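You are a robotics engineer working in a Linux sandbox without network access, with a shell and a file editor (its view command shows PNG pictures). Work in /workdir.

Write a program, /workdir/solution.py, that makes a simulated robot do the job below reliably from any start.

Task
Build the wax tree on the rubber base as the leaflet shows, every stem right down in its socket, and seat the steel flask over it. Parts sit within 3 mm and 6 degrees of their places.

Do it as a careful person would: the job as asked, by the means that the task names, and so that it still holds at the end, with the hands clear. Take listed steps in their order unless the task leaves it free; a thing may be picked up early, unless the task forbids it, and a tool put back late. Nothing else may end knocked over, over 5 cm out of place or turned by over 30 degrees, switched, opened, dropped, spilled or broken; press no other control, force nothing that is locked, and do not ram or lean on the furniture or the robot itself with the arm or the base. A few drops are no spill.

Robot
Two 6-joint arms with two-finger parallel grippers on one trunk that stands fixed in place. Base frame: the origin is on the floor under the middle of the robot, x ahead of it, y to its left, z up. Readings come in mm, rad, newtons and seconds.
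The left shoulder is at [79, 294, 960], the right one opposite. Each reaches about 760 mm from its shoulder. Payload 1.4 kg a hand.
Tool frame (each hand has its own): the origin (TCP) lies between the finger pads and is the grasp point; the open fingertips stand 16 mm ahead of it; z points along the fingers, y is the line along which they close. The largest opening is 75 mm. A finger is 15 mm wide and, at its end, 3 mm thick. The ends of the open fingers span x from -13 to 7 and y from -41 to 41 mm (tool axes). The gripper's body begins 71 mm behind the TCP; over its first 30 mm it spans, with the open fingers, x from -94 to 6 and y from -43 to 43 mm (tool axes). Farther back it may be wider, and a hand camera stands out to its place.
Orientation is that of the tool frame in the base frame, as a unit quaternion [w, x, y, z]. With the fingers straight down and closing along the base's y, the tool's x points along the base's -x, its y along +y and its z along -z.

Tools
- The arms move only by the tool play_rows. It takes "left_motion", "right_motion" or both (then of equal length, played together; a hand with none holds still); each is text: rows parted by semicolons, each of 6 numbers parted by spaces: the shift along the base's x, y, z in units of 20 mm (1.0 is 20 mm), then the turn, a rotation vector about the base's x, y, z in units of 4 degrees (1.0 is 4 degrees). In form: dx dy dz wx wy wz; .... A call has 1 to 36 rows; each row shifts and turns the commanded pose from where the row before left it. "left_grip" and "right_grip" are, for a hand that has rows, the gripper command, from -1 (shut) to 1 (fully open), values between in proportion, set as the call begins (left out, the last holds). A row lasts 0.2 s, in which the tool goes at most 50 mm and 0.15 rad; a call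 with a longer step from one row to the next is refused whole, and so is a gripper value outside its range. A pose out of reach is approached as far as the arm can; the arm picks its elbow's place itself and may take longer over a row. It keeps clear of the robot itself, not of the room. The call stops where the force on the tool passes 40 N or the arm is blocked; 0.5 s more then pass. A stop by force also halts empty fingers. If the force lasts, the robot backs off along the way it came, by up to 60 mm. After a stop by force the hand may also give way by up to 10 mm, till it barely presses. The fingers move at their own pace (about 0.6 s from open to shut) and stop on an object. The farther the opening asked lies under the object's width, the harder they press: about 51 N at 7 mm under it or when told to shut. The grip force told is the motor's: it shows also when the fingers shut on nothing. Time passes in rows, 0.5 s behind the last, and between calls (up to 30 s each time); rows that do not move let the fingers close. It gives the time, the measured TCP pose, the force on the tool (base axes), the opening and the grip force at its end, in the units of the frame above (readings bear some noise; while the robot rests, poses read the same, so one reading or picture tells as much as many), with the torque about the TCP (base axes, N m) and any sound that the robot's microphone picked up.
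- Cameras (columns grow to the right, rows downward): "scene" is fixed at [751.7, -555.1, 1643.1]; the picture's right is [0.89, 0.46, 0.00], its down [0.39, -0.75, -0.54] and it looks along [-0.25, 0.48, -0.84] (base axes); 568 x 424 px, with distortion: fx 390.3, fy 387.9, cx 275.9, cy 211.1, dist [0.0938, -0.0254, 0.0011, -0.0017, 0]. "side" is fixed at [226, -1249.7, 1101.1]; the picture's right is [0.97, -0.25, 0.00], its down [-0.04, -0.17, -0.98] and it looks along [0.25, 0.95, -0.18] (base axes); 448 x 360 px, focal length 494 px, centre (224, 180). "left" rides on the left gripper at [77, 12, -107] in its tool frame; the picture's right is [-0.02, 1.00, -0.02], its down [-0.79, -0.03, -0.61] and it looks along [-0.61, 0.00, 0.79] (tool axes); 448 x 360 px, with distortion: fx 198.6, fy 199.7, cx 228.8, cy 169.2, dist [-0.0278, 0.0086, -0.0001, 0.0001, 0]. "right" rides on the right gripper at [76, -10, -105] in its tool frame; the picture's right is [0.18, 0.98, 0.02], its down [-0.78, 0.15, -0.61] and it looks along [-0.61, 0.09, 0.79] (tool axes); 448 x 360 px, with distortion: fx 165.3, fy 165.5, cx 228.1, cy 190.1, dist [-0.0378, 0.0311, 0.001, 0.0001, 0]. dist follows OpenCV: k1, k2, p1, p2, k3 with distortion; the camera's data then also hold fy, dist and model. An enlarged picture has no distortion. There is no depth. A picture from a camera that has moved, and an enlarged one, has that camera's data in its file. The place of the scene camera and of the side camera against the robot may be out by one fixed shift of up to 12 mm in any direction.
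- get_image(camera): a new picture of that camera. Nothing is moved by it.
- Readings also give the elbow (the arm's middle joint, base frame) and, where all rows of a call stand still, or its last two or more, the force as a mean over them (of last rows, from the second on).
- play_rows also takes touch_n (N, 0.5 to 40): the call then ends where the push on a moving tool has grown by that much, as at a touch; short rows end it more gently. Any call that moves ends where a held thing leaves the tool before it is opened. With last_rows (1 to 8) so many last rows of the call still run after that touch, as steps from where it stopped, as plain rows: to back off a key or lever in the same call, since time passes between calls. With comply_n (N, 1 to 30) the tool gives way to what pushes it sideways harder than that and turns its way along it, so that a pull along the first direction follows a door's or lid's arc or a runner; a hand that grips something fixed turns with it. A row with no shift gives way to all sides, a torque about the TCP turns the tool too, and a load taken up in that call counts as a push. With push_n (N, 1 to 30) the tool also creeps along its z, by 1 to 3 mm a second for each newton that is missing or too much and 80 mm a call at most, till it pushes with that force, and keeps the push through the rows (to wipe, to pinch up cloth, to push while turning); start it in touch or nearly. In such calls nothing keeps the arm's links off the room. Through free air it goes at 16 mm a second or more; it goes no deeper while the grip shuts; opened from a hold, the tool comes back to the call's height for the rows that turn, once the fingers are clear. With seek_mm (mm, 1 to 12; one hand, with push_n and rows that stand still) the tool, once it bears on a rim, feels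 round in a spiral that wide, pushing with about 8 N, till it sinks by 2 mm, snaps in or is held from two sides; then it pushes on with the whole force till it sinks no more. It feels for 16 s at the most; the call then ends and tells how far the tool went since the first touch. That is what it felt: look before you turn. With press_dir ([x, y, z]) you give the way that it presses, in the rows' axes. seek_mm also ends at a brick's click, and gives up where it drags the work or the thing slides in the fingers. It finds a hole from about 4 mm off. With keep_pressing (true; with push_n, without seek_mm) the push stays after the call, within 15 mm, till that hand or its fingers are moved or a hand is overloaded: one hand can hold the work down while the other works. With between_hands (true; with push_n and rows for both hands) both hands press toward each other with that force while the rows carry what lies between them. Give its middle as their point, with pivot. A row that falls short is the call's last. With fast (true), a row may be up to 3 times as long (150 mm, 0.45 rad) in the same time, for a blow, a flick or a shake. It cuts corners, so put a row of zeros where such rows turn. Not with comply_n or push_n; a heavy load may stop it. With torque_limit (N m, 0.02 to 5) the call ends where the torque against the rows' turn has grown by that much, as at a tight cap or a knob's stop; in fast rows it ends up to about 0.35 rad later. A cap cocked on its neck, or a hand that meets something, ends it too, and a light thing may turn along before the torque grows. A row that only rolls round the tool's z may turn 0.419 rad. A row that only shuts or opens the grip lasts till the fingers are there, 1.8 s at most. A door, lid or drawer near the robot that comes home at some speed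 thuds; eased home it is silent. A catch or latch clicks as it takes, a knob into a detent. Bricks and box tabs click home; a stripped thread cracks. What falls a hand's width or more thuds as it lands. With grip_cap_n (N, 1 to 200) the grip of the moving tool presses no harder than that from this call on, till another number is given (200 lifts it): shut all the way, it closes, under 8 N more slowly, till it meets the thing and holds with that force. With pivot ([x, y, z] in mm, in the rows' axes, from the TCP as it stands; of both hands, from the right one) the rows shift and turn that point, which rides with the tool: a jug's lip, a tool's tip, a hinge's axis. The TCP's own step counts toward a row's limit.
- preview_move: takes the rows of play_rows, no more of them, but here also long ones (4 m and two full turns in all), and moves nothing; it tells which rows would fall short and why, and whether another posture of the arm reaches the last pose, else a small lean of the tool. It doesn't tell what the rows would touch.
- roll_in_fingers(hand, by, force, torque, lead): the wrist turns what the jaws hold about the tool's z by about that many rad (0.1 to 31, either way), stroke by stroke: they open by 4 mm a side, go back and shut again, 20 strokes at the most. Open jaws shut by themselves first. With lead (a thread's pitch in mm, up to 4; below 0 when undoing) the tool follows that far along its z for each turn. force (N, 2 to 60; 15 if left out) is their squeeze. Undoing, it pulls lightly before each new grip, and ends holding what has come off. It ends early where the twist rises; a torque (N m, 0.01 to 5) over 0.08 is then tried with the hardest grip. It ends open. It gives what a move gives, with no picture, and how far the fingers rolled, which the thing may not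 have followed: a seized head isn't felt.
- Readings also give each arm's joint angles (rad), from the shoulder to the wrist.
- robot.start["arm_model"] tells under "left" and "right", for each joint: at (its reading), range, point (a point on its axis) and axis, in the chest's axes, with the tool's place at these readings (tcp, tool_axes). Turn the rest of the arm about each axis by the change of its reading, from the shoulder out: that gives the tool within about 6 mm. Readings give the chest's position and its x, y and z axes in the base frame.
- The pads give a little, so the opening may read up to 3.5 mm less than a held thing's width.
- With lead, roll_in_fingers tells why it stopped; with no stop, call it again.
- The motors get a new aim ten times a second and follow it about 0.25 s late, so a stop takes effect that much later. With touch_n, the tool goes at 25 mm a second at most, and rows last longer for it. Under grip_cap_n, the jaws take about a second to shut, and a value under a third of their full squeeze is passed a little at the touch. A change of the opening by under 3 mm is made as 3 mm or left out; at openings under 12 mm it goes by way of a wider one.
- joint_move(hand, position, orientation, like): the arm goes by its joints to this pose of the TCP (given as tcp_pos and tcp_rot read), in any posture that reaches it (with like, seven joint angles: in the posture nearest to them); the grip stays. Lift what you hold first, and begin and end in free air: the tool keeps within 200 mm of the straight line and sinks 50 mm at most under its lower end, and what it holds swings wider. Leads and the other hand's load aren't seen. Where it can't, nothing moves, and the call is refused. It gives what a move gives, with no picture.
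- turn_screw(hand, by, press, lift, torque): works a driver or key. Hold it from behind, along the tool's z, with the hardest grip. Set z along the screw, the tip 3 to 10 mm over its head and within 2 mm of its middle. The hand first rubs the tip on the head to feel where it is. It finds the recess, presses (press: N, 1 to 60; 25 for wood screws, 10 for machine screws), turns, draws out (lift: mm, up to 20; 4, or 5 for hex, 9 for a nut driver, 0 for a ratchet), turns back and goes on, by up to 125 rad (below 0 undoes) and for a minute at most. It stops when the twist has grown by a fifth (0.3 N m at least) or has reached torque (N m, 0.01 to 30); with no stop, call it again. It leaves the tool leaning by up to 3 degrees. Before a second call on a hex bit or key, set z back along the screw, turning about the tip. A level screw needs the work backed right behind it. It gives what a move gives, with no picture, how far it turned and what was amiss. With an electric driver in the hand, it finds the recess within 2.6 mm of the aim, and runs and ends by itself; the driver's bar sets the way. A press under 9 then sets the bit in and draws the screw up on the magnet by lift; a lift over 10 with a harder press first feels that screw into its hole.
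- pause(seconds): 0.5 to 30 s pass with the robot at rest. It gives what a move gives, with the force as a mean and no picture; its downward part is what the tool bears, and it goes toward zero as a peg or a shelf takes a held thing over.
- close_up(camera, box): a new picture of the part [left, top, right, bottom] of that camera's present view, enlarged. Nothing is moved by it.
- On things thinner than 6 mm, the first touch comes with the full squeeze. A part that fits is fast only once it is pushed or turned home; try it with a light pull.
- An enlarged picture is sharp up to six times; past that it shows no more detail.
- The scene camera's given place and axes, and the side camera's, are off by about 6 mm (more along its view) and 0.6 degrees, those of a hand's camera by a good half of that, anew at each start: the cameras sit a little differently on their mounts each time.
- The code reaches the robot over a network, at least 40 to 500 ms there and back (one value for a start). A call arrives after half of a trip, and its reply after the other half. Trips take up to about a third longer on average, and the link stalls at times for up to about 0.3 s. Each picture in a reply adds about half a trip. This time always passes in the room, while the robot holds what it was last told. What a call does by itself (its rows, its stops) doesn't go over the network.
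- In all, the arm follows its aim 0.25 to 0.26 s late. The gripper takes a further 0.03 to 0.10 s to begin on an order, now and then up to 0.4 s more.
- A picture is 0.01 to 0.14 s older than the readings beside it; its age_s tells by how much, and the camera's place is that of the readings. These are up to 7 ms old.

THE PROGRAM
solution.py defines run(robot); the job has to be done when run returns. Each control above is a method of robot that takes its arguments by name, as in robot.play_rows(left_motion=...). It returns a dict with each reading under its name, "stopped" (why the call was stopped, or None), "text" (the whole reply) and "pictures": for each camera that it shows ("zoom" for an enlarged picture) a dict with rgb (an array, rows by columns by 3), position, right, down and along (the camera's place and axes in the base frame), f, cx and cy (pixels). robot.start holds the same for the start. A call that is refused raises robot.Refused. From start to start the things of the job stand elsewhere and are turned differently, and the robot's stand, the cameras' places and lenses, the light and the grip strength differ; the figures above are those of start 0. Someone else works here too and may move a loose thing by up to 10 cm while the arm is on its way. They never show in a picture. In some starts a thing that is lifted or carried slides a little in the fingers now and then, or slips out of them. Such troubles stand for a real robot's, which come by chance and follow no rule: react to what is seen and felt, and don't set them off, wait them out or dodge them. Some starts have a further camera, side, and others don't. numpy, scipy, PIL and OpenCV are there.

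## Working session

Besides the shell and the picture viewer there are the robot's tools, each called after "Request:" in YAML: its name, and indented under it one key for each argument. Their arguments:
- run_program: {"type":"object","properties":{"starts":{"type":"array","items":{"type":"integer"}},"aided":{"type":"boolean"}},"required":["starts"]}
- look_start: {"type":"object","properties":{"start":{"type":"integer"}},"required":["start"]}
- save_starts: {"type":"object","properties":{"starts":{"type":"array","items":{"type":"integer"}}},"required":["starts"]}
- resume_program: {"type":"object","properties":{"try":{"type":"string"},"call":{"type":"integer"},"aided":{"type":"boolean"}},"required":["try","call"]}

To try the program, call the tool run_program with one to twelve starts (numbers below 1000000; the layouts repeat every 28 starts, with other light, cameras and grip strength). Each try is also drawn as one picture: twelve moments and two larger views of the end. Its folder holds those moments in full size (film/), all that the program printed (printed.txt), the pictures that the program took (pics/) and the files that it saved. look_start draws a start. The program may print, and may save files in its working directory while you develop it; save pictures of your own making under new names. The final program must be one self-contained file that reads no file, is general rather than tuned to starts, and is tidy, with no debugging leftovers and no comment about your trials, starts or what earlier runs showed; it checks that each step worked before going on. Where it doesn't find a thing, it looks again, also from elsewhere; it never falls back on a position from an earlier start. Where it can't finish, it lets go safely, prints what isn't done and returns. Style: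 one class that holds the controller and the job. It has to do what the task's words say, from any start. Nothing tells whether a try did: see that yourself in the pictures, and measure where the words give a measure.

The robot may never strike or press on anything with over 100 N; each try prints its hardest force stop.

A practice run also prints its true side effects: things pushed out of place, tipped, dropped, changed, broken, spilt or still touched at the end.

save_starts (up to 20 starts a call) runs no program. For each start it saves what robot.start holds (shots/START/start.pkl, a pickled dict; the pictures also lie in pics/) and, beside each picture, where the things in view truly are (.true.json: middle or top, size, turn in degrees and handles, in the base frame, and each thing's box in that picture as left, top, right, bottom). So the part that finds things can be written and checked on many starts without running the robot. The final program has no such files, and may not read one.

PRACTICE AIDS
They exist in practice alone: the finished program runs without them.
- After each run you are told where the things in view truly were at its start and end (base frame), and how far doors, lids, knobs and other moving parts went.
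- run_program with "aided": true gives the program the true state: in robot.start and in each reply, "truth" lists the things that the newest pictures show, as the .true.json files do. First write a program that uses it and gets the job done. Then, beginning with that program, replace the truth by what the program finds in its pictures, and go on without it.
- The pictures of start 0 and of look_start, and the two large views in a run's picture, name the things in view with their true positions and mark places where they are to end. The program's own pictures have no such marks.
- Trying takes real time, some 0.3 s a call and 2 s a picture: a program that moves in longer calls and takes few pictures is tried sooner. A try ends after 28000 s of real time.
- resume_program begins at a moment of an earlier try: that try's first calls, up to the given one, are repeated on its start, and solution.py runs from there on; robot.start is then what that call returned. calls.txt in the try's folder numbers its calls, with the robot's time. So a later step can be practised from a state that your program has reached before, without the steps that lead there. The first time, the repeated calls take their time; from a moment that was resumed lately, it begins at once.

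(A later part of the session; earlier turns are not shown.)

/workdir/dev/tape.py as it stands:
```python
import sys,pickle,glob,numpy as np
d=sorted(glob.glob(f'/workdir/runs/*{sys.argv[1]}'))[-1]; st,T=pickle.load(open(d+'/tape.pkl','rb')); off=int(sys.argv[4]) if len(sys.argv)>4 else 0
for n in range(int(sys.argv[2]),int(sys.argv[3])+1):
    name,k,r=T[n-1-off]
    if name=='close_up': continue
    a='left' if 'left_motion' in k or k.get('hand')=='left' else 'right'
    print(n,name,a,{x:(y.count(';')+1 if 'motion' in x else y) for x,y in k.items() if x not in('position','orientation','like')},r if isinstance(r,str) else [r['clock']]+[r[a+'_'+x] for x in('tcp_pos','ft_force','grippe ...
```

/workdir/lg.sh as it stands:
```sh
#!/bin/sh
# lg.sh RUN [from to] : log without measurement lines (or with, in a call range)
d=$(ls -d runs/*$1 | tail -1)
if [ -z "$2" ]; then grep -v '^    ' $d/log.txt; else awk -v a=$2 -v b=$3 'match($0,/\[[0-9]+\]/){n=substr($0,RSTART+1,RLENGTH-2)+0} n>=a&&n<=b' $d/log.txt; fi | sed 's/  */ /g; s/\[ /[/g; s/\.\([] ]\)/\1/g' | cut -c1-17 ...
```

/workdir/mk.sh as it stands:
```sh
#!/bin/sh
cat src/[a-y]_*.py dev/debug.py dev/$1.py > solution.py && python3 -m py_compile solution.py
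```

```bash
cd /workdir; cat src/f_look.py
```

```text
    # ------------------------------------------------------------ looking

    def photograph(self, camera, box, scale=1):
        reply = self.robot.close_up(camera=camera.name, box=[round(edge) for edge in box])
        return view_of(reply["pictures"]["zoom"], camera, scale)

    def zoom_on(self, camera, points, margin):
        """An enlarged picture of some points with a margin (mm) round them, or None if the camera misses them."""
        lens, seen = camera.lens, apply(inverse(self.world(camera)), points)
        seen = seen[in_view(lens, seen)]
        if len(seen) <= len(points) / 4:
            return None
        uv = pixels(lens, seen)
        size = np.ptp(uv, axis=0) + 2 * margin * lens.f / seen[:, 2].mean()
        half = np.clip((size / lens.size).max(), 1 / 6, 1) * lens.size / 2
        centre = np.clip((uv.min(0) + uv.max(0)) / 2, half, lens.size - half)
        return self.photograph(camera, np.r_[centre - half, centre + half])

    def scenery(self, camera=None):
        """The parts and their holders; for a camera, also the arms. Only its own fingers are just where they are believed."""
        items = [prop(thing.kind.shape, self.world(thing), thing.kind.colour, thing) for thing in self.known()]
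        items += [prop(holder(thing.rest.holder), self.bench.T @ shift(thing.T[:3, 3] * [1, 1, 0]), "wood", thing)
                  for thing in self.known() if thing.parent is self.bench and thing.rest.holder]
        for arm in self.arms if camera else ():
            items += self.arm_scenery(arm, arm.q, 0 if camera is arm.camera else 2.5)
        return items

    def scenery_round(self, focus):
        """What may hide a point on the bench or on the tree; small parts that are farther off count as balls."""
        items = [item for item in self.scenery() if not item.owner or item.owner.parent not in self.arms]
        return [item if item.radius > 30 or np.linalg.norm(item.middle - focus) < 70 else prop(BALL, pose(0.8 * item.radius * np.eye(3), item.middle))
                for item in items]

    def arm_scenery(self, arm, q, margin):
        body = bulk(arm, q, 0, 0)
        return ([prop(fingers(arm.width, margin), body.T[0], "black", arm), prop(PALM_SHAPE, body.T[0], "black")]
                + [prop(BALL, pose(radius * np.eye(3), centre), "black") for centre, radius in zip(body.balls[0], body.radii)])

    def looks(self, thing):
        """As much of a part as shows where it is now."""
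        return thing.rest.seen if thing.parent is self.bench else thing.kind

    def in_the_way(self, camera, frame, kind):
        return occluders([item for item in self.scenery(camera) if item.owner is not frame], self.world(camera),
                         apply(self.world(frame), kind.shape.middle), kind.shape.radius + 5, kind.colour)

    def shown(self, camera, thing):
        """The share of a part that is in a camera's view, with nothing known in front of it."""
        points = apply(self.relation(thing, camera)[0], thing.kind.studs)
        hidden = [first_hits(triangles, points) > 1 for triangles, _ in self.in_the_way(camera, thing, thing.kind)]
        return np.mean(in_view(camera.lens, points, 0.01) & ~np.any(hidden, axis=0))

    def measure(self, view, frame, kind, slack=0.12, least=0.6):
        """Fits a shape where it is expected in a picture and learns from that. Tells whether it was there.

        A small shape's size tells little of its distance, and a ring seen from the front little
        of its tilt; that is left to a second camera.
        """
        guess, J = self.relation(frame, view.camera)
        depth = np.outer(*2 * [np.r_[guess[:3, 3] @ guess[:3, :3], 0, 0, 0] / kind.shape.radius])
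        noise = spread(slack, 30 * slack / kind.shape.radius) + 0.2 ** 2 * depth
        doubt = J @ self.doubt @ J.T + noise
        others = self.in_the_way(view.camera, frame, kind)
        fit = search_pose(view, kind, [guess], doubt, others)
        if fit and fit.quality < 0.75:
            fits = [fit_pose(view, kind, guess, doubt, others, share * fit.twist, reach) for share, reach in ((1, 9), (0, 9), (0, 20))]
            fit = max(filter(None, fits + [fit]), key=lambda fit: fit.quality)
        self.last_fit, self.last_doubt = fit, doubt  # DEV
        frame.proof = fit.proof if fit else 0
        if not fit or fit.quality < least or fit.support < 20 or fit.twist @ np.linalg.solve(doubt, fit.twist) > (50 if getattr(frame, "sure", True) else 18):
            return False
        noise += depth * (0.1 if kind.colour in ("black", "steel") else 2)
        if kind.stem > -np.inf and abs(unit(guess[:3, 3]) @ guess[:3, 1]) > 0.88:
            noise += spread(0, (8, 0, 8))
        self.learn(J, noise, fit.info, (np.linalg.inv(doubt) + fit.info) @ fit.twist)
        return True

    def is_new_side(self, camera, thing):
        """Whether a camera sees a part from another side than the one that it was found from."""
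        return unit(self.world(camera)[:3, 3] - self.middle(thing)) @ unit(thing.witness - self.middle(thing)) < np.cos(15 * DEG)

    def track(self, view, thing):
        """Measures a part, allowing that it was moved if it fits badly where it was."""
        doubt = self.doubt.copy()
        for amount, least in ((0, 0.75), (4, 0.75), (0, 0.6), (2, 0.6)):
            self.unsettle(thing, amount)
            if self.measure(view, thing, self.looks(thing), least=least):
                thing.sure |= self.is_new_side(view.camera, thing)
                return True
            self.doubt = doubt.copy()
        return False

    def picture_of(self, camera, things):
        doubts = [J[:3] @ self.doubt @ J[:3].T for _, J in (self.relation(thing, camera) for thing in things)]
        return self.zoom_on(camera, np.vstack([self.surface(thing) for thing in things]), 5 + 1.5 * np.sqrt(max(map(np.trace, doubts))))

    def look(self, camera, things):
        """Takes one picture of some things and tells for each whether it was seen where expected."""
        view = self.picture_of(camera, things)
        return np.array([bool(view) and self.track(view, thing) for thing in things])

    def best_pose(self, thing, poses, marks):
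        """Which of some poses of a part explains best how both hands' cameras show some parts. Those like the first are preferred."""
        points, scores = np.vstack([self.surface(mark) for mark in marks]), np.array([gap(T, poses[0])[1] for T in poses]) * (0.1 - 0.15 * len(marks))
        views = [self.zoom_on(arm.camera, points, 20) for arm in self.arms]
        for view, mark, (k, thing.T) in itertools.product(filter(None, views), marks, enumerate(poses)):
            fit = search_pose(view, self.looks(mark), [self.relation(mark, view.camera)[0]], spread(5, 4), self.in_the_way(view.camera, mark, mark.kind))
            scores[k] += fit.score if fit else 0
        thing.T = poses[0]
        log("  turn", scores[0].round(2), scores.argmax(), scores.max().round(2), np.median(scores).round(2))  # DEV
        return poses[scores.argmax() if scores.max() > scores[0] + 0.1 else 0]

    def check_turn(self, thing):
        """Tries all turns of a part on the bench; the base is judged by the tree that it carries."""
        spot, tree = shift(thing.T[:3, 3]), self.carried_by(thing)[-5:]
        poses = [spot @ turn(yaw * Z) @ inverse(spot) @ thing.T for yaw in (np.arange(0, 360, 10) * DEG if tree else thing.rest.yaws)]
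        if thing.kind in TIERS and thing.rest in thing.kind.falls:
            poses += [thing.T @ turn(angle * DEG * Y) for angle in range(15, 360, 15)]
        best = self.best_pose(thing, poses, tree or [thing])
        if best is not poses[0]:
            self.assume(thing, self.bench, best, thing.rest.doubt)

    def find_in_hand(self, arm):
        """Tries where a part may have slid to in the fingers. Tells whether it is seen there."""
        thing, pads = arm.load, shift(10 * Z)
        axes = [Y, X, Z, unit(X + Z), unit(X - Z)] if arm.grip.rough else [Y]
        poses = [thing.T] + [pads @ turn(angle * DEG * axis) @ inverse(pads) @ thing.T for axis in axes for angle in (-12, 12, -24, 24, -36, 36)]
        if thing.kind in TIERS:
            pivot = pads if arm.grip.rough else shift(thing.T[:3, 3])
            poses += [pivot @ turn(angle * DEG * thing.T[:3, 1]) @ inverse(pivot) @ thing.T for angle in range(15, 360, 15)]
        best = self.best_pose(thing, poses, [thing])
        self.assume(thing, arm, best, spread((5, 1, 5), (3, 8, 3), best))
        return any([self.look(watcher.camera, [thing])[0] for watcher in (arm, arm.other)])

    def read_hole(self, camera):
        """Finds how the base is turned from the dark corners of its square hole. Tells whether they showed."""
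        view = self.zoom_on(camera, self.surface(self.base), 8)
        if not view or not self.track(view, self.base):
            return False
        radius, angle = np.meshgrid((5.4, 5.8, 6.2, 6.6), np.arange(0, 360, 5) * DEG)
        ring = np.dstack([radius * np.cos(angle), radius * np.sin(angle), 0 * angle + BASE_HEIGHT])
        shade = cv2.remap(view.image.mean(2), pixels(view, apply(self.relation(self.base, camera)[0], ring)).astype(np.float32), None, cv2.INTER_CUBIC)
        wave = np.mean((shade - shade.mean()) * np.exp(4j * angle)) / (shade.std() + 1e-6)
        log("  hole", abs(wave), np.angle(wave) / 4 / DEG)  # DEV
        if abs(wave) < 0.3:
            return False
        self.relabel(self.base, turn(np.angle(wave) / 4 * Z))
        self.loosen(self.base, spread(0, (0, 0, 2)))
        return self.track(view, self.base)

    def look_at_fingers(self, camera, arm):
        shape = fingers(arm.width)
        view = self.zoom_on(camera, apply(arm.T, shape.points[shape.points[:, 2] > -30]), 15)
        return bool(view) and self.measure(view, arm, Record(shape=shape, colour="black", stem=-np.inf), 0.5)

    # ------------------------------------------------------------ searching the bench

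    def missing(self, kind):
        return [thing for thing in self.things if thing.kind is kind and not thing.found]

    def rests(self, kind):
        """The ways in which a missing part may lie. The sprue stands in its holder till it is handled."""
        fallen = kind not in (BASE, FLASK) and any(thing.handled for thing in self.missing(kind))
        return kind.rests + kind.falls if fallen else kind.rests[kind is SPRUE:]

    def on_bench(self, view, uv, height):
        """Where the rays through some pixels come to a height over the bench."""
        eye = self.world(view.camera)
        ways = rays(view, uv) @ eye[:3, :3].T
        return eye[:3, 3] + ways * (self.bench.T[2, 3] + height - eye[2, 3]) / np.minimum(ways[:, 2:], -1e-3)

    def within_reach(self, points):
        distance = np.min([np.linalg.norm((points - arm.foot)[..., :2], axis=-1) for arm in self.arms], axis=0)
        return (distance < 820) & (points[..., 0] > 150) & (np.abs(points[..., 1]) < 620)

    def spot_by_outline(self, view, kind):
        """Pixels where a picture looks most like a big round part on the bench."""
        back, found, spots = inverse(self.world(view.camera)), [], []
        for place in BENCH_GRID[::14, ::14][self.within_reach(BENCH_GRID[::14, ::14])]:
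            guess = back @ self.bench.T @ shift(place)
            if in_view(view, apply(guess, kind.shape.middle)):
                match, twist = slide_outline(view, kind, guess, spread((30, 30, 5), 0))
                found.append((match, pixels(view, apply(nudge(guess, twist), kind.shape.middle))))
        for match, uv in sorted(found, key=lambda item: -item[0]):
            if match > 0.12 and all(np.linalg.norm(uv - other) > 25 for other in spots):
                spots.append(uv)
        return spots[:3]

    def spot_by_colour(self, view, kind):
        """Pixels where a picture has a patch of a part's colour and size that nothing known explains."""
        back, spots = inverse(self.world(view.camera)), []
        mask = cv2.morphologyEx((tint(view, kind.colour) > 0).astype(np.uint8), cv2.MORPH_CLOSE, np.ones((3, 3)))
        for thing in self.known():
            seen = apply(back, self.surface(thing))
            if thing.kind.colour in (kind.colour, "purple") and seen[:, 2].min() > 30:
                hull = cv2.convexHull(np.rint(pixels(view, seen)).astype(np.int32))
                cv2.polylines(cv2.fillConvexPoly(mask, hull, 0), [hull], True, 0, 3)
        for *corner, width, height, area in cv2.connectedComponentsWithStats(mask)[2][1:]:
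            uv = np.add(corner, [width / 2, height / 2])
            place = self.on_bench(view, uv, kind.shape.radius)[0]
            scale = apply(back, place)[2] / view.f
            if self.within_reach(place) and 0.65 < np.hypot(width, height) * scale / kind.shape.radius < 4 and area * scale ** 2 > 25:
                spots.append(uv)
        return spots

    def identify(self, view, kind, places):
        """Checks in a close picture whether a missing part is there, and takes it into the filter if so.

        places tells where its middle would be for each of its ways to rest.
        """
        eye, fits = self.world(view.camera), []
        others = occluders(self.scenery(view.camera), eye, places[0], kind.shape.radius + 15, kind.colour)
        for rest, place in zip(self.rests(kind), places):
            poses = [turn(yaw * Z) @ rest.T for yaw in rest.yaws]
            poses = [inverse(eye) @ shift(place - apply(T, rest.seen.shape.middle)) @ T for T in poses]
            doubt = rest.doubt * np.outer(*2 * [[0, 0, 0, 1, 1, 1]]) + spread(np.sqrt(self.doubt[2, 2] * (kind.shape.radius / 90) ** 2 + 40), 1)
            fits.append((search_pose(view, rest.seen, poses, doubt, others), rest))
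        fit, rest = max(fits, key=lambda pair: pair[0].quality + 0.07 * pair[0].proof - 0.004 * pair[1].wobble if pair[0] else 0)
        self.last_fit = fit  # DEV
        if not fit or fit.quality < 0.72:
            return False
        thing, T = self.missing(kind)[0], inverse(self.bench.T) @ eye @ fit.T @ inverse(rest.T)
        if rest in kind.rests:
            T = shift(T[:3, 3] * [1, 1, 0]) @ turn(np.arctan2(T[1, 0], T[0, 0]) * Z)
        self.assume(thing, self.bench, T @ rest.T, rest.doubt)
        taken = [self.middle(other) for other in self.known()]
        taken += [mistake.place for mistake in self.mistakes if mistake.kind is kind and np.linalg.norm(mistake.witness - eye[:3, 3]) < 40]
        thing.rest, thing.witness, thing.found = rest, eye[:3, 3], True
        thing.found = self.measure(view, thing, rest.seen) and all(np.linalg.norm(place - self.middle(thing)) > 15 for place in taken)
        return thing.found

    def cross_check(self, camera):
        """Looks at the parts that have shown from one side only. One that does not show from here too, or is counted twice, was a mistake."""
        plain = self.in_plain_view(camera)
        for thing in [thing for thing in self.known() if thing.parent is self.bench]:
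            real = thing.sure or thing not in plain or not self.is_new_side(camera, thing) or self.look(camera, [thing])[0]
            if not real or any(other.kind is thing.kind and gap(self.world(other), self.world(thing))[0] < 12 for other in self.known(thing)):
                log("MISTAKE", thing.kind.name, self.middle(thing).round(), real)  # DEV
                self.lose(thing)

    def chart(self, view):
        """Notes where a picture shows the bare bench or rack: nothing stands there, nor between there and the camera."""
        T = self.relation(self.bench, view.camera)[0]
        seen = apply(T, BENCH_GRID + LEVELS[:, None, None, None] * Z)
        shows = in_view(view, seen) & (np.sum(seen ** 2, axis=-1) < 2.8 * view.f * (seen @ T[:3, 2]) ** 2 / inverse(T)[2, 3])
        column, row = np.moveaxis(np.clip(pixels(view, seen), 0, view.size - 1).astype(int), -1, 0)
        distances = {thing: np.linalg.norm((BENCH_GRID - thing.T[:3, 3])[..., :2], axis=-1)
                     for thing in self.known() if thing.parent is self.bench and thing.sure and thing.rest in thing.kind.rests}
        for level, radius in enumerate((90, 30)):
            near = [distance < radius for thing, distance in distances.items() if thing.rest.holder == LEVELS[level]]
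            near = shows[level] & np.any(near if level else near + [self.bare > 0], axis=0)
            if near.sum() > 8 * radius:
                top = plain_area(view, row[level, near], column[level, near], 0 if level else 9)
                self.bare += shows[0] & (top[row[0], column[0]] > level)
                free = (shows & (cv2.morphologyEx(top, cv2.MORPH_CLOSE, np.ones((19, 19)))[row, column] > 0))[level:]
                self.unseen = np.minimum(self.unseen, np.where(free.any(0), LEVELS[level + free.argmax(0)], LEVELS[-1]))
        for thing, distance in distances.items():
            under = distance < (28 if thing.rest.holder else min(thing.kind.shape.radius, 54) + 10)
            self.unseen[under], self.bare[under] = thing.rest.holder, 0 if thing.rest.holder else 2
        self.clutter = self.unseen * ~beyond_front_edge(self.bare > 1) if np.sum(self.bare > 1) > 3000 else self.unseen

    def scan(self, camera):
        """Searches all that a camera sees for the parts that are missing, and charts the bench."""
        size, tried = camera.lens.size, []

        def follow_up(view, kind, spots):
            for uv in spots:
                places = [self.on_bench(view, uv, apply(rest.T, rest.seen.shape.middle)[2])[0] for rest in self.rests(kind)]
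                if self.missing(kind) and all(kind is not other or np.linalg.norm(places[0] - there) > 8 for other, there in tried):
                    tried.append((kind, places[0]))
                    close = self.zoom_on(camera, places, kind.shape.radius + 12)
                    if close:
                        self.identify(close, kind, places)

        if self.get_bearings(camera, 5):
            self.cross_check(camera)
        whole = self.photograph(camera, np.r_[0, 0, size], 2)
        for kind in (BASE, FLASK):
            if self.missing(kind):
                follow_up(whole, kind, self.spot_by_outline(whole, kind))
        for corner in sorted(itertools.product((0, 0.3, 0.6), repeat=2), key=lambda corner: -corner.count(0.3)):
            kinds = [kind for kind in (*TIERS, HUB, SPRUE) if self.missing(kind)]
            probes = size * (corner + np.array(list(itertools.product((0.05, 0.2, 0.35), repeat=2))))
            if kinds and self.within_reach(self.on_bench(whole, 2 * probes, 0)).any():
                tile = self.photograph(camera, np.r_[size * corner, size * corner + 0.4 * size])
                for kind in kinds:
                    follow_up(tile, kind, self.spot_by_colour(tile, kind))
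        self.chart(whole)

    def in_plain_view(self, camera):
        """The parts on the bench that a camera should see well, those first that look largest."""
        sizes = {thing: thing.kind.shape.radius * camera.lens.f / np.linalg.norm(self.relation(thing, camera)[0][:3, 3]) for thing in self.known()}
        return [thing for thing in sorted(sizes, key=sizes.get, reverse=True)
                if thing.parent is self.bench and sizes[thing] > 5.5 and self.shown(camera, thing) > 0.75]

    def get_bearings(self, camera, count):
        """Ties a camera to the bench by a few parts, and tells whether that worked.

        A part may be taken for its neighbour, so each is tried as the first till most of the others agree.
        """
        things = self.in_plain_view(camera)
        things.sort(key={thing: sum(other.kind is thing.kind for other in things[:k]) for k, thing in enumerate(things)}.get)
        sights = [(view, thing) for thing in things[:count] if (view := self.picture_of(camera, [thing]))]
        before = best = self.belief()
        most = len(sights) > 1
        for first in range(len(sights)):
            if most < 0.7 * len(sights):
                self.return_to(before)
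                agreed = sum(self.track(*sight) for sight in sights[first:] + sights[:first])
                most, best = (agreed, self.belief()) if agreed > most else (most, best)
        self.return_to(best)
        log("  bearings", camera.name, most, len(sights))  # DEV
        return most > 1
```

```bash
cd /workdir; ./lg.sh 037_start44 | cut -c1-130 | awk 'NR>=1' | grep -v "^ fit\|^ dock\| ck " | head -90
```

```text
 bearings scene False 0
 bearings left 3 5
 bearings right 4 5
 bearings scene 5 5
 bearings left 5 5
 bearings right 2 2
 bearings left 5 5
 bearings right 5 5
missing [] unsure ['flask']
 hole 0.48835429569025196 -20.43726424524551
site [464 39] 38 24 [380 90]
costs [4] [4]
PICK base [464 39 745] left 5.5 [-0 -0 -1 1 -53.2 25.5] pitch 90
 closed 6.1 56.4
 in hand [-0.4 0.2 1.8 -0.4 0.4 2.6]
 direct 1.5 passing inf
SET base [380 90 732.97] left
 END -1.6 36.5 31.4 None
 END -1.6 36.5 31.4 105.2
 bearings left 2 2
 bearings right 1 1
costs [3] [3]
PICK sprue [565 -168 802] right 9.9 [-0.5 0 -0.9 33 0 63.6] pitch 60
 turn 3.72 0 3.72 2.84
 closed 9.4 24.5
 in hand [-2.8 -0.2 -1.7 0.5 -1.1 1.2]
 direct 1.0 passing inf
INSERT sprue right [0 0 1]
costs [8 6 6] [6]
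PICK hub [550 -67 749] right 16.1 [-0.6 0 -0.8 19 0 30.4] pitch 50
 turn 3.33 0 3.33 1.83
 closed 15.8 6.3
 in hand [-1.2 -0.1 0.5 0 -0.2 0.2]
 direct 4.7 passing inf
INSERT hub right [-0 0.01 1 ]
costs [43 15 15 17] [22 18 15 18]
PICK signet ring [348 273 734] left 3.0 [1 -0 -0.2 25.6 -0 11.3] pitch 86
 turn 3.69 0 3.69 1.64
 closed 1.8 23.4
 in hand [0.1 0 -0.2 0.1 -0.9 -0.3]
 direct inf passing 15.9
PASS 14.1 26 [465 20 832] 10.8 [-0 0 -1 2.5 0 13 ]
 closed 10.1 21.2
 in hand [0.1 -0.3 0.2 -1.4 -0.4 0.7]
 direct inf passing 26.4
PASS 24.6 35 [531 -94 952] 3.0 [1 -0 -0 21.4 -0 11 ]
 closed 1.8 23.2
 in hand [-0.7 0.6 -0.1 1.6 -0.6 -0.5]
 direct inf passing 16.0
PASS 14.2 33 [535 -79 846] 10.8 [-0 0 -1 2.5 0 13 ]
 closed 9.9 29.4
 in hand [-0.1 -0.2 -0.8 -0.8 -0.4 -0.8]
 direct 13.9 passing inf
INSERT signet ring right [0.43 -0.4 0.81]
costs [43 15 17] [23 18 15]
PICK signet ring [374 172 733] right 3.0 [0.8 0.2 -0.5 22.9 4.1 5 ] pitch 66
 turn 3.52 0 3.52 1.63
 closed 1.6 30.8
 in hand [-0.3 -0.7 -1.4 5 0 11 ]
 direct inf passing 15.8
PASS 12.6 8 [482 26 1010] 10.8 [-0 -0 -1 -0 -0 15]
 closed 9.7 27.6
 in hand [-0 0.1 1.2 1.9 -0.6 -1.3]
 direct 2.2 passing inf
INSERT signet ring left [-0.42 0.39 0.82]
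costs [43 17] [42 17]
PICK signet ring [411 381 732] left 3.0 [-0.9 0 0.3 -12.7 0 21.6] pitch 64
 turn -0.0 0 -0.0 -0.08
TROUBLE [426] the signet ring is not where it was
SEARCH signet ring
 bearings left 5 5
costs [44 20] [44 20]
PICK signet ring [331 397 733] left 3.0 [-1 0.2 0 -20.5 4.1 14.5] pitch 85
 turn 3.76 0 3.76 1.57
 closed 2.0 16.2
 in hand [-2.6 -1.2 -1.6 -1.3 0.8 -4.1]
 direct inf passing 17.1
PASS 15.5 57 [474 45 1018] 10.8 [-0 0 -1 -4 0 18]
 closed 10.1 28.2
 in hand [0 -0.5 -0.6 -2.8 0.6 1.5]
 direct 3.7 passing inf
INSERT signet ring right [-0.4 -0.4 0.82]
costs [43] [43]
PICK signet ring [658 286 732] left 3.0 [0.8 0 -0.6 21.3 -0 2 ] pitch 57
 turn 3.6 0 3.6 1.31
 closed 1.6 33.1
 in hand [-0.6 0.3 -0 -0.9 0.1 -1 ]
 direct inf passing 46.5
PASS 44.3 36 [468 41 893] 6.1 [-1 0 0 3 0 21]
 closed 5.6 23.4
```

```bash
cd /workdir; ./mk.sh x6; cat dev/film.py dev/ov.py; ls runs/037_start44
```

```text
import sys,pickle,cv2,numpy as np,glob
sys.path.insert(0,'/workdir/dev')
# film.py RUN cols scale a-b c d-e
d=sorted(glob.glob(f'/workdir/runs/*{sys.argv[1]}'))[-1]; F=pickle.load(open(d+'/film.pkl','rb')); cols=int(sys.argv[2]); k=float(sys.argv[3]); sel=[]
for a in sys.argv[4:]:
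    r=[int(x) for x in a.split('-')]; sel+=[n for n in sorted(F) if r[0]<=n<=r[-1]]
W,H=int(448*k),int(360*k); out=np.zeros((H*((len(sel)+cols-1)//cols),W*cols,3),np.uint8)
for i,n in enumerate(sel):
    im=cv2.imdecode(np.frombuffer(F[n][1],np.uint8),1); s=min(W/im.shape[1],H/im.shape[0]); im=cv2.resize(im,None,fx=s,fy=s,interpolation=cv2.INTER_AREA if s<1 else cv2.INTER_CUBIC)[:H,:W].copy()
    t=f'{n} {F[n][0]}'; m=int(W/7)
    for j in range(0,len(t),m):
        for c,w in(((0,0,0),2),((255,255,255),1)): cv2.putText(im,t[j:j+m],(2,11+12*(j//m)),0,.38,c,w,cv2.LINE_AA)
    out[i//cols*H:i//cols*H+im.shape[0],i%cols*W:i%cols*W+im.shape[1]]=im
cv2.imwrite('/workdir/v/a.png',out); print(d,len(sel))
# ov.py RUN:call ... : start scene + last film frame + map
exec(open('/workdir/dev/fake.py').read())
rows=[]
for a in sys.argv[1:]:
    r,n=a.split(':'); b=restore(r,int(n)); d=sorted(glob.glob(f'/workdir/runs/*{r}'))[-1]
    sc=b.robot.start['pictures']['scene']['rgb'][...,::-1]; f=cv2.imread(sorted(glob.glob(d+'/film/*'))[-2])
    rows.append(np.hstack([cv2.resize(i,(int(i.shape[1]*300/i.shape[0]),300),interpolation=cv2.INTER_AREA) for i in (sc,f,mapim(b))]))
W=max(r.shape[1] for r in rows)
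cv2.imwrite('/workdir/v/a.png',np.vstack([np.pad(r,((0,0),(0,W-r.shape[1]),(0,0))) for r in rows]))
arr.pkl
calls.txt
cases.pkl
ck
film
film.pkl
film.png
log.txt
meas.pkl
pics
printed.txt
solution.py
tape.pkl
```

```bash
cd /workdir; ./lg.sh 037_start44 545 582; echo ------; ./lg.sh 037_start53 235 256; echo -----; ./lg.sh 037_start45 110 130
```

```text
 [545] right signet q0.76 n178 s0/0 m1 [-1.5 0.1 0.6 0.3 0.1 -0.3]
 [546] left signet q0.70 n324 s2/3 m0** [0 -0.1 -0.4 -0.2 0 0.2]
 dock [546] 0.0 [0.1 0.5 1.8] [-0 -0 0] F [-2 -2 0]
 [548] right signet q0.88 n193 s5/5 m0 [-1.5 -0.2 0.4 -0 0.3 0 ]
 [549] left signet q0.73 n316 s3/5 m0** [-0 -0.2 -0.4 0 -0 -0 ]
 dock [549] 0.0 [0.8 -0.8 -3.8] [-0 1 0] F [-2 -3 0]
 [551] right signet q0.80 n183 s0/0 m0 [0.6 0.3 0 0.2 0.1 0.2]
 [552] left signet q0.69 n318 s4/5 m0** [-0 -0.1 -0.3 -0.2 -0.1 0.1]
 dock [552] 0.0 [0.3 0.2 3.2] [0 -0 0] F [-0 -2 1]
 [554] right signet q0.89 n193 s3/3 m0 [-1 -0.1 0.6 -0.2 0.1 -0.2]
 [555] left signet q0.72 n323 s3/4 m0** [0 -0.2 -0.4 0.1 0 -0 ]
 dock [555] 0.0 [0.4 -0.1 0 ] [-0 0 -0] F [-0 -2 0]
 closed 5.6 23.4
 [560] right signet q0.86 n178 s34/34 m1 [-0.4 -0.2 0.9 0.4 3.1 0.2]
 [561] left signet q0.81 n304 s22/22 m6 [-1.8 0.1 -0.2 0.3 -2.3 0.1]
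 in hand [0.7 -0.1 -0.2 0.3 1.4 0.4]
 ck [561]
 direct inf passing 25.9
PASS 24.0 72 [507 -61 1023] 10.8 [-0.5 0 -0.9 0 0 15 ]
 [565] right signet q0.81 n183 s36/36 m3 [1.5 0.1 -1.1 -0.2 0.1 -0.1]
 [566] left signet q0.94 n182 s15/15 m1 [0.5 3.5 -0.2 0.3 -0.3 -0.1]
 [569] left signet q0.77 n177 s24/24 m1 [-0.4 1 0.6 -0.2 -0.8 -0.3]
 [570] right signet q0.87 n188 s38/38 m2 [1.6 0.1 -1 -0.2 0.3 -0.2]
 dock [570] 0 [0.5 -3 -36.8] [-0 1 -0] F [2 -0 0]
 [572] left signet q0.66 n209 s32/32 m2** [-1.5 -1.2 0.3 -0.2 0.4 -0.7]
 [573] right signet q0.81 n178 s37/37 m1 [1.4 0.1 -0.9 -0.1 0.1 -0.1]
 dock [573] 0.0 [-0.6 1 0.4] [-0 -0 -1] F [-2 1 1]
 closed 11.9 19.7
[576] !! ["right joints allow a turn about the tool's z of: [3.665, -0.349]", 'heard: thud']
 [578] left signet - NO 
 [579] right signet - NO 
TROUBLE [579] the signet ring is not where it was
 ck [579]
ASIDE signet ring inf
ASIDE signet ring 1.0428544057636642
Traceback (most recent call last):
 File "solution.py", line 2388, in run
 try: main(b)
 ~~~~^^^
 File "solution.py", line 2396, in main
 try: b.build()
 ~~~~~~~^^
 File "solution.py", line 2262, in build
 self.recover()
 ~~~~~~~~~~~~^^
 File "solution.py", line 2216, in recover
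 if arm.load and not self.find_in_hand(arm):
 ~~~~~~~~~~~~~~~~~^^^^^
 File "solution.py", line 1192, in find_in_hand
 axes = [Y] + arm.grip.rough * [X, Z, unit(X + Z), unit(X - Z)]
 ~~~~~~~~~~~~~~~^~~~~~~~~~~~~~~~~~~~~~~~~~~~~~~~~~
TypeError: can't multiply sequence by non-int of type 'numpy.bool'

------
 [235] left signet q0.90 n171 s20/20 m7 [6.3 8.3 7.7 -0.3 -0.3 1.1]
 dock [235] 0 [-2.8 3.3 -34.5] [0 -1 -1] F [-0 1 1]
 [237] right signet q0.87 n370 s23/23 m2 [-1.8 -1.2 -1.6 -0.3 0.3 0.1]
 [238] left signet q0.87 n88 s15/15 m0 [0.6 -1.1 1 -0 0 0.1]
 dock [238] 9.0 [1.5 -2.6 -0.5] [0 0 1] F [1 -0 2]
 [240] right signet q0.87 n393 s26/26 m1 [-0.3 -1.2 -1.4 -0 -0.3 0 ]
 [241] left signet q0.86 n81 s14/14 m0 [0.4 -1 1 -0 0.1 0.1]
 dock [241] 9.0 [1.3 -1.2 0.3] [-0 0 -0] F [0 0 2]
 [243] right signet q0.80 n375 s22/24 m1 [-0.7 -1.5 -1.8 0 0.2 -0.1]
 [244] left signet q0.92 n55 s15/15 m0 [0 -0.1 0.1 -0 -0 -0 ]
 dock [244] 0 [1.2 -0.2 0.2] [-0 0 -0] F [0 -0 0]
 closed 1.8 18.8
 [247] right signet q0.86 n411 s2/4 m1 [-0.1 -0.3 -0.4 -0.7 0.9 -2.7]
 [248] left signet q0.94 n65 s0/0 m0 [0.3 -0.8 -0.6 0.1 -0 0.1]
 in hand [1.4 0.4 -0.4 2.8 -0.6 -0.6]
 ck [248]
 direct inf passing 19.5
PASS 16.2 9 [406 -115 923] 10.8 [0.2 0 -1 -4 0 18 ]
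 [253] right signet q0.89 n415 s3/4 m6 [0.1 -0.3 -0.5 -0.2 -0.5 0.4]
 [254] left signet q0.58 n276 s2/15 m1 NO [-0.7 -7.5 -1.1 -0.5 -0.7 0.3]
TROUBLE [254] the signet ring is not where it was
 ck [254]
ASIDE signet ring 1.7886386154744742
Traceback (most recent call last):
 File "solution.py", line 2388, in run
 try: main(b)
 ~~~~^^^
 File "solution.py", line 2396, in main
 try: b.build()
 ~~~~~~~^^
 File "solution.py", line 2262, in build
 self.recover()
 ~~~~~~~~~~~~^^
 File "solution.py", line 2216, in recover
 if arm.load and not self.find_in_hand(arm):
 ~~~~~~~~~~~~~~~~~^^^^^
 File "solution.py", line 1192, in find_in_hand
 axes = [Y] + arm.grip.rough * [X, Z, unit(X + Z), unit(X - Z)]
 ~~~~~~~~~~~~~~~^~~~~~~~~~~~~~~~~~~~~~~~~~~~~~~~~~
TypeError: can't multiply sequence by non-int of type 'numpy.bool'

-----
 ck [111]
 [113] right base q0.96 n751 s0/0 m1 [0.3 -0.3 -1.1 -0.1 -0.3 0.2]
 hole 0.5303992598423867 -0.6923317134325179
 [113] right base q0.95 n741 s0/0 m0 [0.1 -0 -0.3 -0 -0.1 0 ]
 ck [113]
site [539 -114] 124 36 [430 -35]
costs [4] [4]
PICK base [539 -114 746] right 5.5 [-0 -0 -1 1 -53.2 25.5] pitch 90
 [118] right base q0.97 n681 s0/0 m1 [-1.7 3.4 -0.1 0.6 0.2 0.1]
 [119] left base q0.99 n634 s0/0 m3 [-0.6 -6.9 1.4 -0.6 -0.1 -0.4]
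 dock [119] 0 [2.8 0.6 -36.9] [-0 0 1] F [-1 -1 0]
 [121] right base q0.97 n660 s0/0 m1 [0.9 -1.5 0.1 0.1 0 -0.1]
 [122] left base q0.95 n577 s0/0 m1 [0.6 -1.3 -1.1 -0 -0 0 ]
 dock [122] 0.0 [-1.7 0.8 2 ] [-0 0 -0] F [2 3 1]
 closed 6.1 50.9
[124] !! ["right joints allow a turn about the tool's z of: [3.665, -0.524]", 'stopped in row 9 (right hand): the held thing left the tool; the commanded pose is now the 
TROUBLE [125] the right arm was stopped: stopped in row 9 (right hand): the held thing left the tool; the commanded pose is now the measured one
 ck [125]
ASIDE base 1.3697307448340807
Traceback (most recent call last):
 File "solution.py", line 2388, in run
 try: main(b)
 ~~~~^^^
 File "solution.py", line 2396, in main
 try: b.build()
 ~~~~~~~^^
 File "solution.py", line 2262, in build
 self.recover()
 ~~~~~~~~~~~~^^
 File "solution.py", line 2216, in recover
 if arm.load and not self.find_in_hand(arm):
 ~~~~~~~~~~~~~~~~~^^^^^
 File "solution.py", line 1192, in find_in_hand
 axes = [Y] + arm.grip.rough * [X, Z, unit(X + Z), unit(X - Z)]
 ~~~~~~~~~~~~~~~^~~~~~~~~~~~~~~~~~~~~~~~~~~~~~~~~~
TypeError: can't multiply sequence by non-int of type 'numpy.bool'
```

```bash
cd /workdir; python3 dev/film.py 037_start44 4 0.7 560-579; python3 dev/tape.py 037_start44 573 580 | cut -c1-200
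```

```text
/workdir/runs/037_start44 10
574 play_rows left {'left_motion': 5, 'left_grip': -1.0, 'grip_cap_n': 20} [962.1, [508.2, -38.6, 1024.1], [-1.4, 1.8, 1.5], 11.9, 19.7]
575 play_rows right {'right_motion': 2} [963.1, [515.9, -66.8, 1025.1], [1.0, 0.1, 1.1], 5.4, 22.4]
576 play_rows right {'right_motion': 2, 'right_grip': -0.5093333333333334} [969.1, [516.0, -66.8, 1024.9], [0.6, 0.4, 0.4], 14.0, 0.0]
577 play_rows right {'right_motion': 11} [971.9, [498.0, -85.8, 1033.7], [4.3, 4.2, -2.4], 14.0, 0.0]
580 play_rows left {'left_motion': 36} [980.8, [312.1, 531.4, 1037.8], [0.4, -1.0, -2.2], 0.0, 26.1]
```

View /workdir/v/a.png

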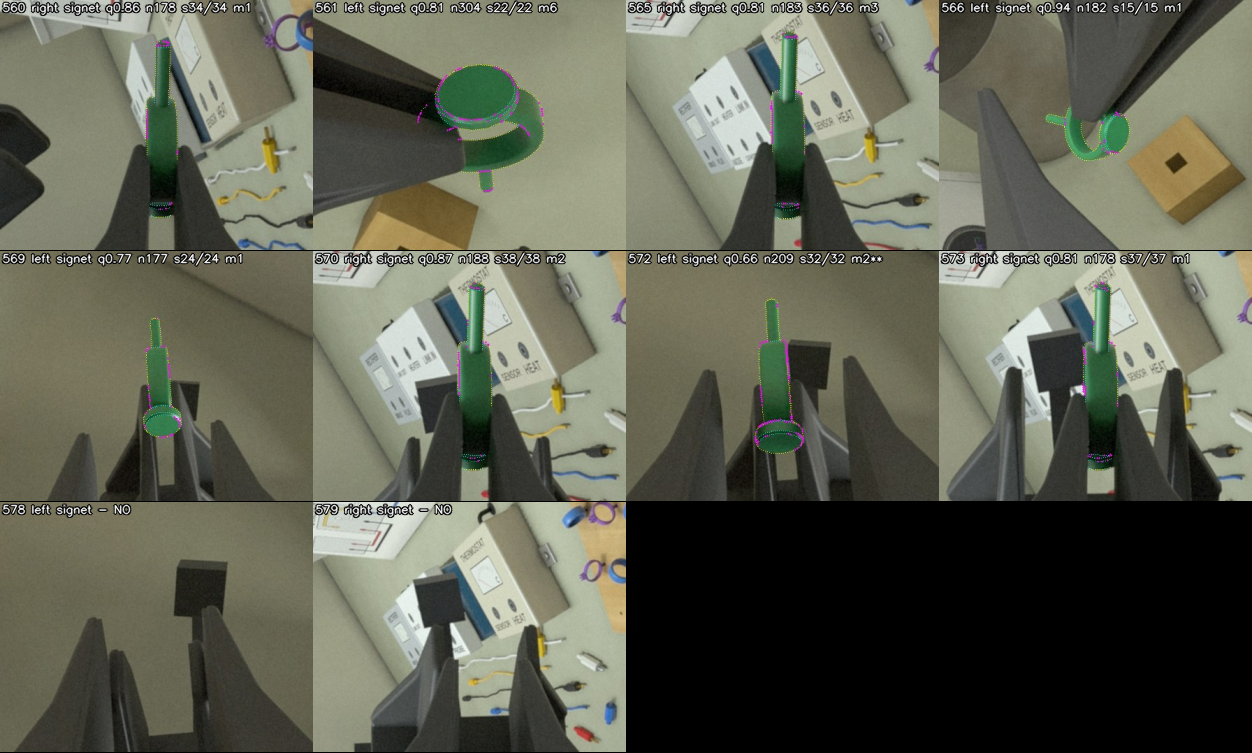

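```bash
cd /workdir; cat src/b_kinds.py
```

```text
# ---------------------------------------------------------------- the parts (mm)

SOCKETS = [turn(k * 90 * DEG * Z) @ shift([15.11, 0, 13.64]) @ turn(35 * DEG * Y) for k in range(4)]
SOCKET_DEPTH = 7.5
HUB_HEIGHT = 34.0
BASE_HEIGHT = 22.0
SPRUE_LENGTH = 121.0
SPRUE_DEPTH = 16.0
RACK_HEIGHT = 17.0
DISH_HEIGHT = 6.2
FINGER = np.array([(-71, -94, 26), (-66, -94.7, 26), (-52, -58.3, 25.5), (-25, -34.8, 13.7), (-10.2, -22.7, 7.7),
                   (14, -4.5, 3.2), (16, -2, 2.7)])  # at each z: the least x and the thickness


def pinches(places, width, spots, cost=0.0, rough=False, opening=19.0, hover=0.0, press=0.0, angles=range(0, 360, 10)):
    """Grips that close along the y of each place, coming from some angles round it with the fingers wider by opening.

    spots lists where on the pads (x, z) the place may lie, and at what cost. A rough grip is good for fetching a thing
    but not for fitting it. The fingers are lined up by hover over the grip, then lowered and pressed on the bench by press.
    """
    return [Record(T=place @ turn(angle * DEG * Y) @ shift([-x, 0, -z]), width=width, opening=opening, cost=cost + extra, rough=rough, hover=hover, press=press)
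            for place in places for angle in angles for x, z, extra in spots]


def wall(radius, height, angles=(0,)):
    """Places on a round wall, facing in and out."""
    return [turn(angle * DEG * Z) @ shift([0, radius, height]) @ turn(flip * Z) for angle in angles for flip in (0, np.pi)]


def rest(T=np.eye(4), holder=0.0, wobble=0.3, rise=0.3):
    """A way to lie on the bench, or to stand in a holder of some height, give or take some degrees and mm."""
    return Record(T=T, holder=holder, wobble=wobble, doubt=spread((15, 15, rise), (wobble, wobble, 12), T))


def falls(shape, twins):
    """The ways in which a part may come to lie when it is dropped, on the bench or on something low."""
    corners, downs = shape.points[shape.faces], []
    points = shape.points - np.average(corners.sum(1) / 4, axis=0, weights=np.linalg.det(corners))
    for down in sorted(ConvexHull(points).equations[:, :3], key=lambda down: (points @ down).max()):
        tipped = unit(down + 0.35 * unit(np.cross(down, shape.normals[::3] + 0.01)))
        if (points @ tipped.T).max(0).min() > (points @ down).max() - 0.02 and all((twins[:, :3, :3] @ other @ down).max() < 0.95 for other in downs):
            downs.append(down)
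            yield rest(pose(Rotation.align_vectors([-Z], [down])[0].as_matrix(), (7 + (shape.points @ down).max()) * Z), wobble=8, rise=8)


def table(grips):
    return Record(**{key: np.array([vars(grip)[key] for grip in grips]) for key in vars(grips[0])})


def define(name, colour, solids, grips, rests, spacing, folds, squeeze, catch, length=0.0, play=None, rolls=()):
    """A kind of part, with the ways to grip it and the ways in which it may lie on the bench.

    folds is its symmetry about z and squeeze the grip (N) that suits it. Its tip lies by length under
    its origin, and finds its way into a seat from as far off as catch. There it can still move by play.
    """
    shape, twins = mesh(*solids), np.array([turn(2 * np.pi * k / folds * Z) for k in range(folds)])
    kind = Record(name=name, colour=colour, shape=shape, studs=studs(shape, spacing), twins=twins, rests=rests, falls=[*falls(shape, twins), *rolls],
                  squeeze=squeeze, catch=catch, play=play, tip=-length * Z, stem=6.5 - length if length else -np.inf, grips=table(grips))
    for way in kind.rests + kind.falls:
        half = 180 / (folds if abs(way.T[2, 2]) > 0.95 else 1)
        way.yaws = (np.arange(half, 3 * half, 15) % (2 * half) - half) * DEG
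        hidden = np.array([-np.inf, -np.inf, way.holder - way.T[2, 3] if way.holder else -np.inf])
        way.seen = Record(colour=colour, stem=kind.stem, shape=mesh(*[(np.maximum(points, hidden + 0.01 * points * Z), faces) for points, faces in solids]))
    return kind


def on_pad(points):
    """How far inside the edge of the pads some points of the tool's frame lie."""
    x, _, z = np.transpose(points)
    return np.min([7 - x, 0.8 * (x - np.interp(z, *FINGER.T[:2])), 16 - z, z + 10], axis=0)


def define_ring(name, colour, radius, width, rounding, head=(), head_width=0.0):
    """A ring pattern: its middle is the origin, its stem points down z, and y goes through its hole."""
    length = radius + 13
    corners = [(radius - rounding, 1), (8.65 + rounding, 1), (8.65 + rounding, -1), (radius - rounding, -1)]
    profile = [(r + rounding * np.cos(angle), side * (width / 2 - rounding) + rounding * np.sin(angle))
               for k, (r, side) in enumerate(corners) for angle in (k + np.arange(4) / 3) * 90 * DEG]
    solids = [lathe(profile, 32, turn(90 * DEG * X), hollow=True), *head,
              lathe([(1.17, -length), (1.47, 0.3 - length), (1.47, 1 - radius)], 12)]
    grips = pinches([pose()], width, [(5, 14, 0), (10, 11, 0.2), (2.5, 13, 0.1), (0, 15, 0.3), (4, 18, 0.8), (-4, 18, 1.2), (3, 21, 1.8)])
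    if head:  # a head that is caught by the pads' edge is shot out like a pip
        depths = [on_pad(apply(inverse(grip.T), head[0][0])) for grip in grips]
        grips = ([grip for grip, depth in zip(grips, depths) if depth.max() < -2]
                 + [Record(**vars(grip) | {"width": head_width}) for grip, depth in zip(grips, depths) if depth.mean() > 3.3])
    top = max(points[:, 2].max() for points, _ in solids)
    for (angle, outer), side in itertools.product([(angle, radius) for angle in range(-30, 46, 15)] + [(-90, top)], (90, -90)):
        place = turn(angle * DEG * Y) @ shift((outer + 7) / 2 * X) @ turn(side * DEG * Z)
        grips += pinches([place], outer - 7, [(-1, 14, 0.3), (2, 13.8, 0), (5, 14.5, 0.3), (7.8, 13.6, 2)], 1 + outer - radius, True, 10.5, hover=9)
    stem = shift((4.5 - length) * Z)
    grips += pinches([stem @ turn(angle * DEG * Y) @ turn(90 * DEG * Z) for angle in (-12, 0, 12)], 3, [(-1, 14.5, 0), (2.5, 14.5, 0), (6, 14.8, 0)],
                     0, True, 12, hover=9, press=1.5)
    grips += pinches([stem @ turn(angle * DEG * Z) for angle in range(0, 180, 20)], 3, [(1.5, 11, 0)], 1, True, 12, angles=range(0, 360, 15))
    lean = max(head_width - width, 0) / 4 / radius
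    rests = [rest(shift((width / 2 + radius * lean) * Z) @ turn((90 * DEG - lean) * X), wobble=1.5),
             rest(shift((length + 7) * Z), RACK_HEIGHT, 2, 1.5)]
    if head:
        rests.append(rest(shift(head[-1][0][:, 2].max() * Z) @ turn(np.pi * X)))
    rolls = [rest(shift((radius + 7) * Z) @ turn(angle * DEG * Y), wobble=10, rise=8) for angle in range(65, 181, 23)]
    return define(name, colour, solids, grips, rests, spacing=3, folds=2, squeeze=20, catch=1.0, length=length, rolls=rolls)


SIGNET = define_ring("signet ring", "green", 11.45, 6.1, 0.9, head_width=10.8, head=[
    lathe([(6.45, 10.27), (6.95, 10.77), (6.95, 12.95), (6.45, 13.45)], 20, oval=0.777)])
BAND = define_ring("wide band", "blue", 10.93, 7.9, 0.7)
SOLITAIRE = define_ring("solitaire", "purple", 10.35, 3.95, 0.6, head_width=6.7, head=[
    lathe([(2.95, 10.3), (3.35, 10.7), (3.35, 11.9)], 12),
    *[lathe([(0.65, 11.4), (0.65, 14.6)], 6, turn(k * 60 * DEG * Z) @ shift(2.6 * X)) for k in range(6)]])
HUB = define("hub", "red",
             [lathe([(8.05, 0), (8.05, HUB_HEIGHT), (6.0, HUB_HEIGHT), (5.15, 33.15), (5.15, 0)], 4, hollow=True),
              *[lathe([(3.57, -11), (3.57, 0), (2.45, 0), (1.6, -0.85), (1.6, -8)], 16, T) for T in SOCKETS]],
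             pinches([shift(28 * Z)], 16.1, [(1, 9, 0), (1, 14, 1.5)])
             + pinches([shift(30.5 * Z) @ turn(a * DEG * Z) for a in range(0, 90, 15)], 22, [(2, 14, 0)], 3, True, hover=9, angles=np.arange(0, 360, 1.5)), [rest()],
             spacing=3.5, folds=4, squeeze=8, catch=1.3, play=spread(0.15, (0.5, 0.5, 1.5)))
SPRUE = define("sprue", "red", [lathe([(4.15, 0), (4.95, 0.8), (4.95, SPRUE_LENGTH - 1.45), (3.5, SPRUE_LENGTH)], 4)],
               [grip for z, cost in ((70, 0), (90, 0.3), (110, 0.8))
                for grip in pinches([shift(z * Z)], 9.9, [(-2, 3, 0), (1, 12, 1.5)], cost)],
               [rest(shift(4.95 * Z) @ turn(90 * DEG * X) @ shift(-60 * Z)), rest(shift(8 * Z), 28, 1, 1.5)],
               spacing=5, folds=4, squeeze=20, catch=0.9, play=spread((0.2, 0.2, 0.4), 1.2))
BASE = define("base", "black",
              [lathe([(56, 0.8), (56, 20), (53, 20), (50.5, 17.3), (50.5, DISH_HEIGHT), (22, DISH_HEIGHT), (13, BASE_HEIGHT)], 64),
               lathe([(5.05, BASE_HEIGHT - 1), (5.05, BASE_HEIGHT + 0.02)], 4)],
              pinches(wall(53.2, 16.5, range(0, 90, 15)), 5.5, [(1, 9, 0)]), [rest()],
              spacing=7, folds=4, squeeze=200, catch=5)
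FLASK = define("flask", "steel", [lathe([(50, 0), (50, 150), (48, 150), (48, 0)], 64, hollow=True)],
               pinches(wall(49, 140), 2, [(-1, 5, 0)]) + pinches(wall(47.7, 142), 4, [(2, 2, 5)]) + pinches(wall(47, 148), 6, [(1.5, -2, 0)], rough=True, angles=range(0, 360, 4)), [rest()],
               spacing=10, folds=24, squeeze=200, catch=2)
TIERS = (SIGNET, BAND, SOLITAIRE)
PARTS = (BASE, FLASK, SPRUE) + 3 * (HUB,) + 4 * TIERS


def make_seat(kind, parent, T, depth, clear=0.0):
    """A part's place on another. It goes in by depth, and is clear of the tree when lifted by clear."""
    return Record(kind=kind, parent=parent, T=T, depth=depth, clear=max(clear, depth))


@functools.cache
def sprue_seat(base):
    return make_seat(SPRUE, base, shift((BASE_HEIGHT - SPRUE_DEPTH) * Z), SPRUE_DEPTH)


@functools.cache
def hub_seat(sprue, tier):
    height = SPRUE_DEPTH + tier * HUB_HEIGHT
    return make_seat(HUB, sprue, shift(height * Z), SPRUE_LENGTH - height)


@functools.cache
def ring_seats(hub, kind):
    return [make_seat(kind, hub, T @ shift(-kind.tip - SOCKET_DEPTH * Z), SOCKET_DEPTH) for T in SOCKETS]


@functools.cache
def flask_seat(base):
    return make_seat(FLASK, base, shift(DISH_HEIGHT * Z), 14, 132)


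def cheapest(kind, grips, costs):
    """The best of a kind's grips in a table of costs by twin and grip."""
    twin, k = np.unravel_index(costs.argmin(), costs.shape)
    return Record(**{key: column[k] for key, column in vars(grips).items()} | {"T": kind.twins[twin] @ grips.T[k]})


@functools.lru_cache
def fingers(width, margin=0):
    """The two fingers at an opening, in the tool's frame, with a margin round the pads."""
    hollows = (4.8, 4.8, 2.5, 1.3, 0, 0, 0)
    return mesh(*[loft([[(x, side * (width / 2 + y), z) for x, y in ((7 + margin, inner), (7 + margin, outer), (least, outer), (least, inner))]
                        for (z, least, outer), inner in zip(FINGER + margin * np.array([1, -0.7, 0.3]), hollows)]) for side in (1, -1)])


@functools.lru_cache
def holder(height):
    """The wood round a part that stands in a holder."""
    return mesh(cuboid((-21, -21, 0), (21, 21, height)))
```

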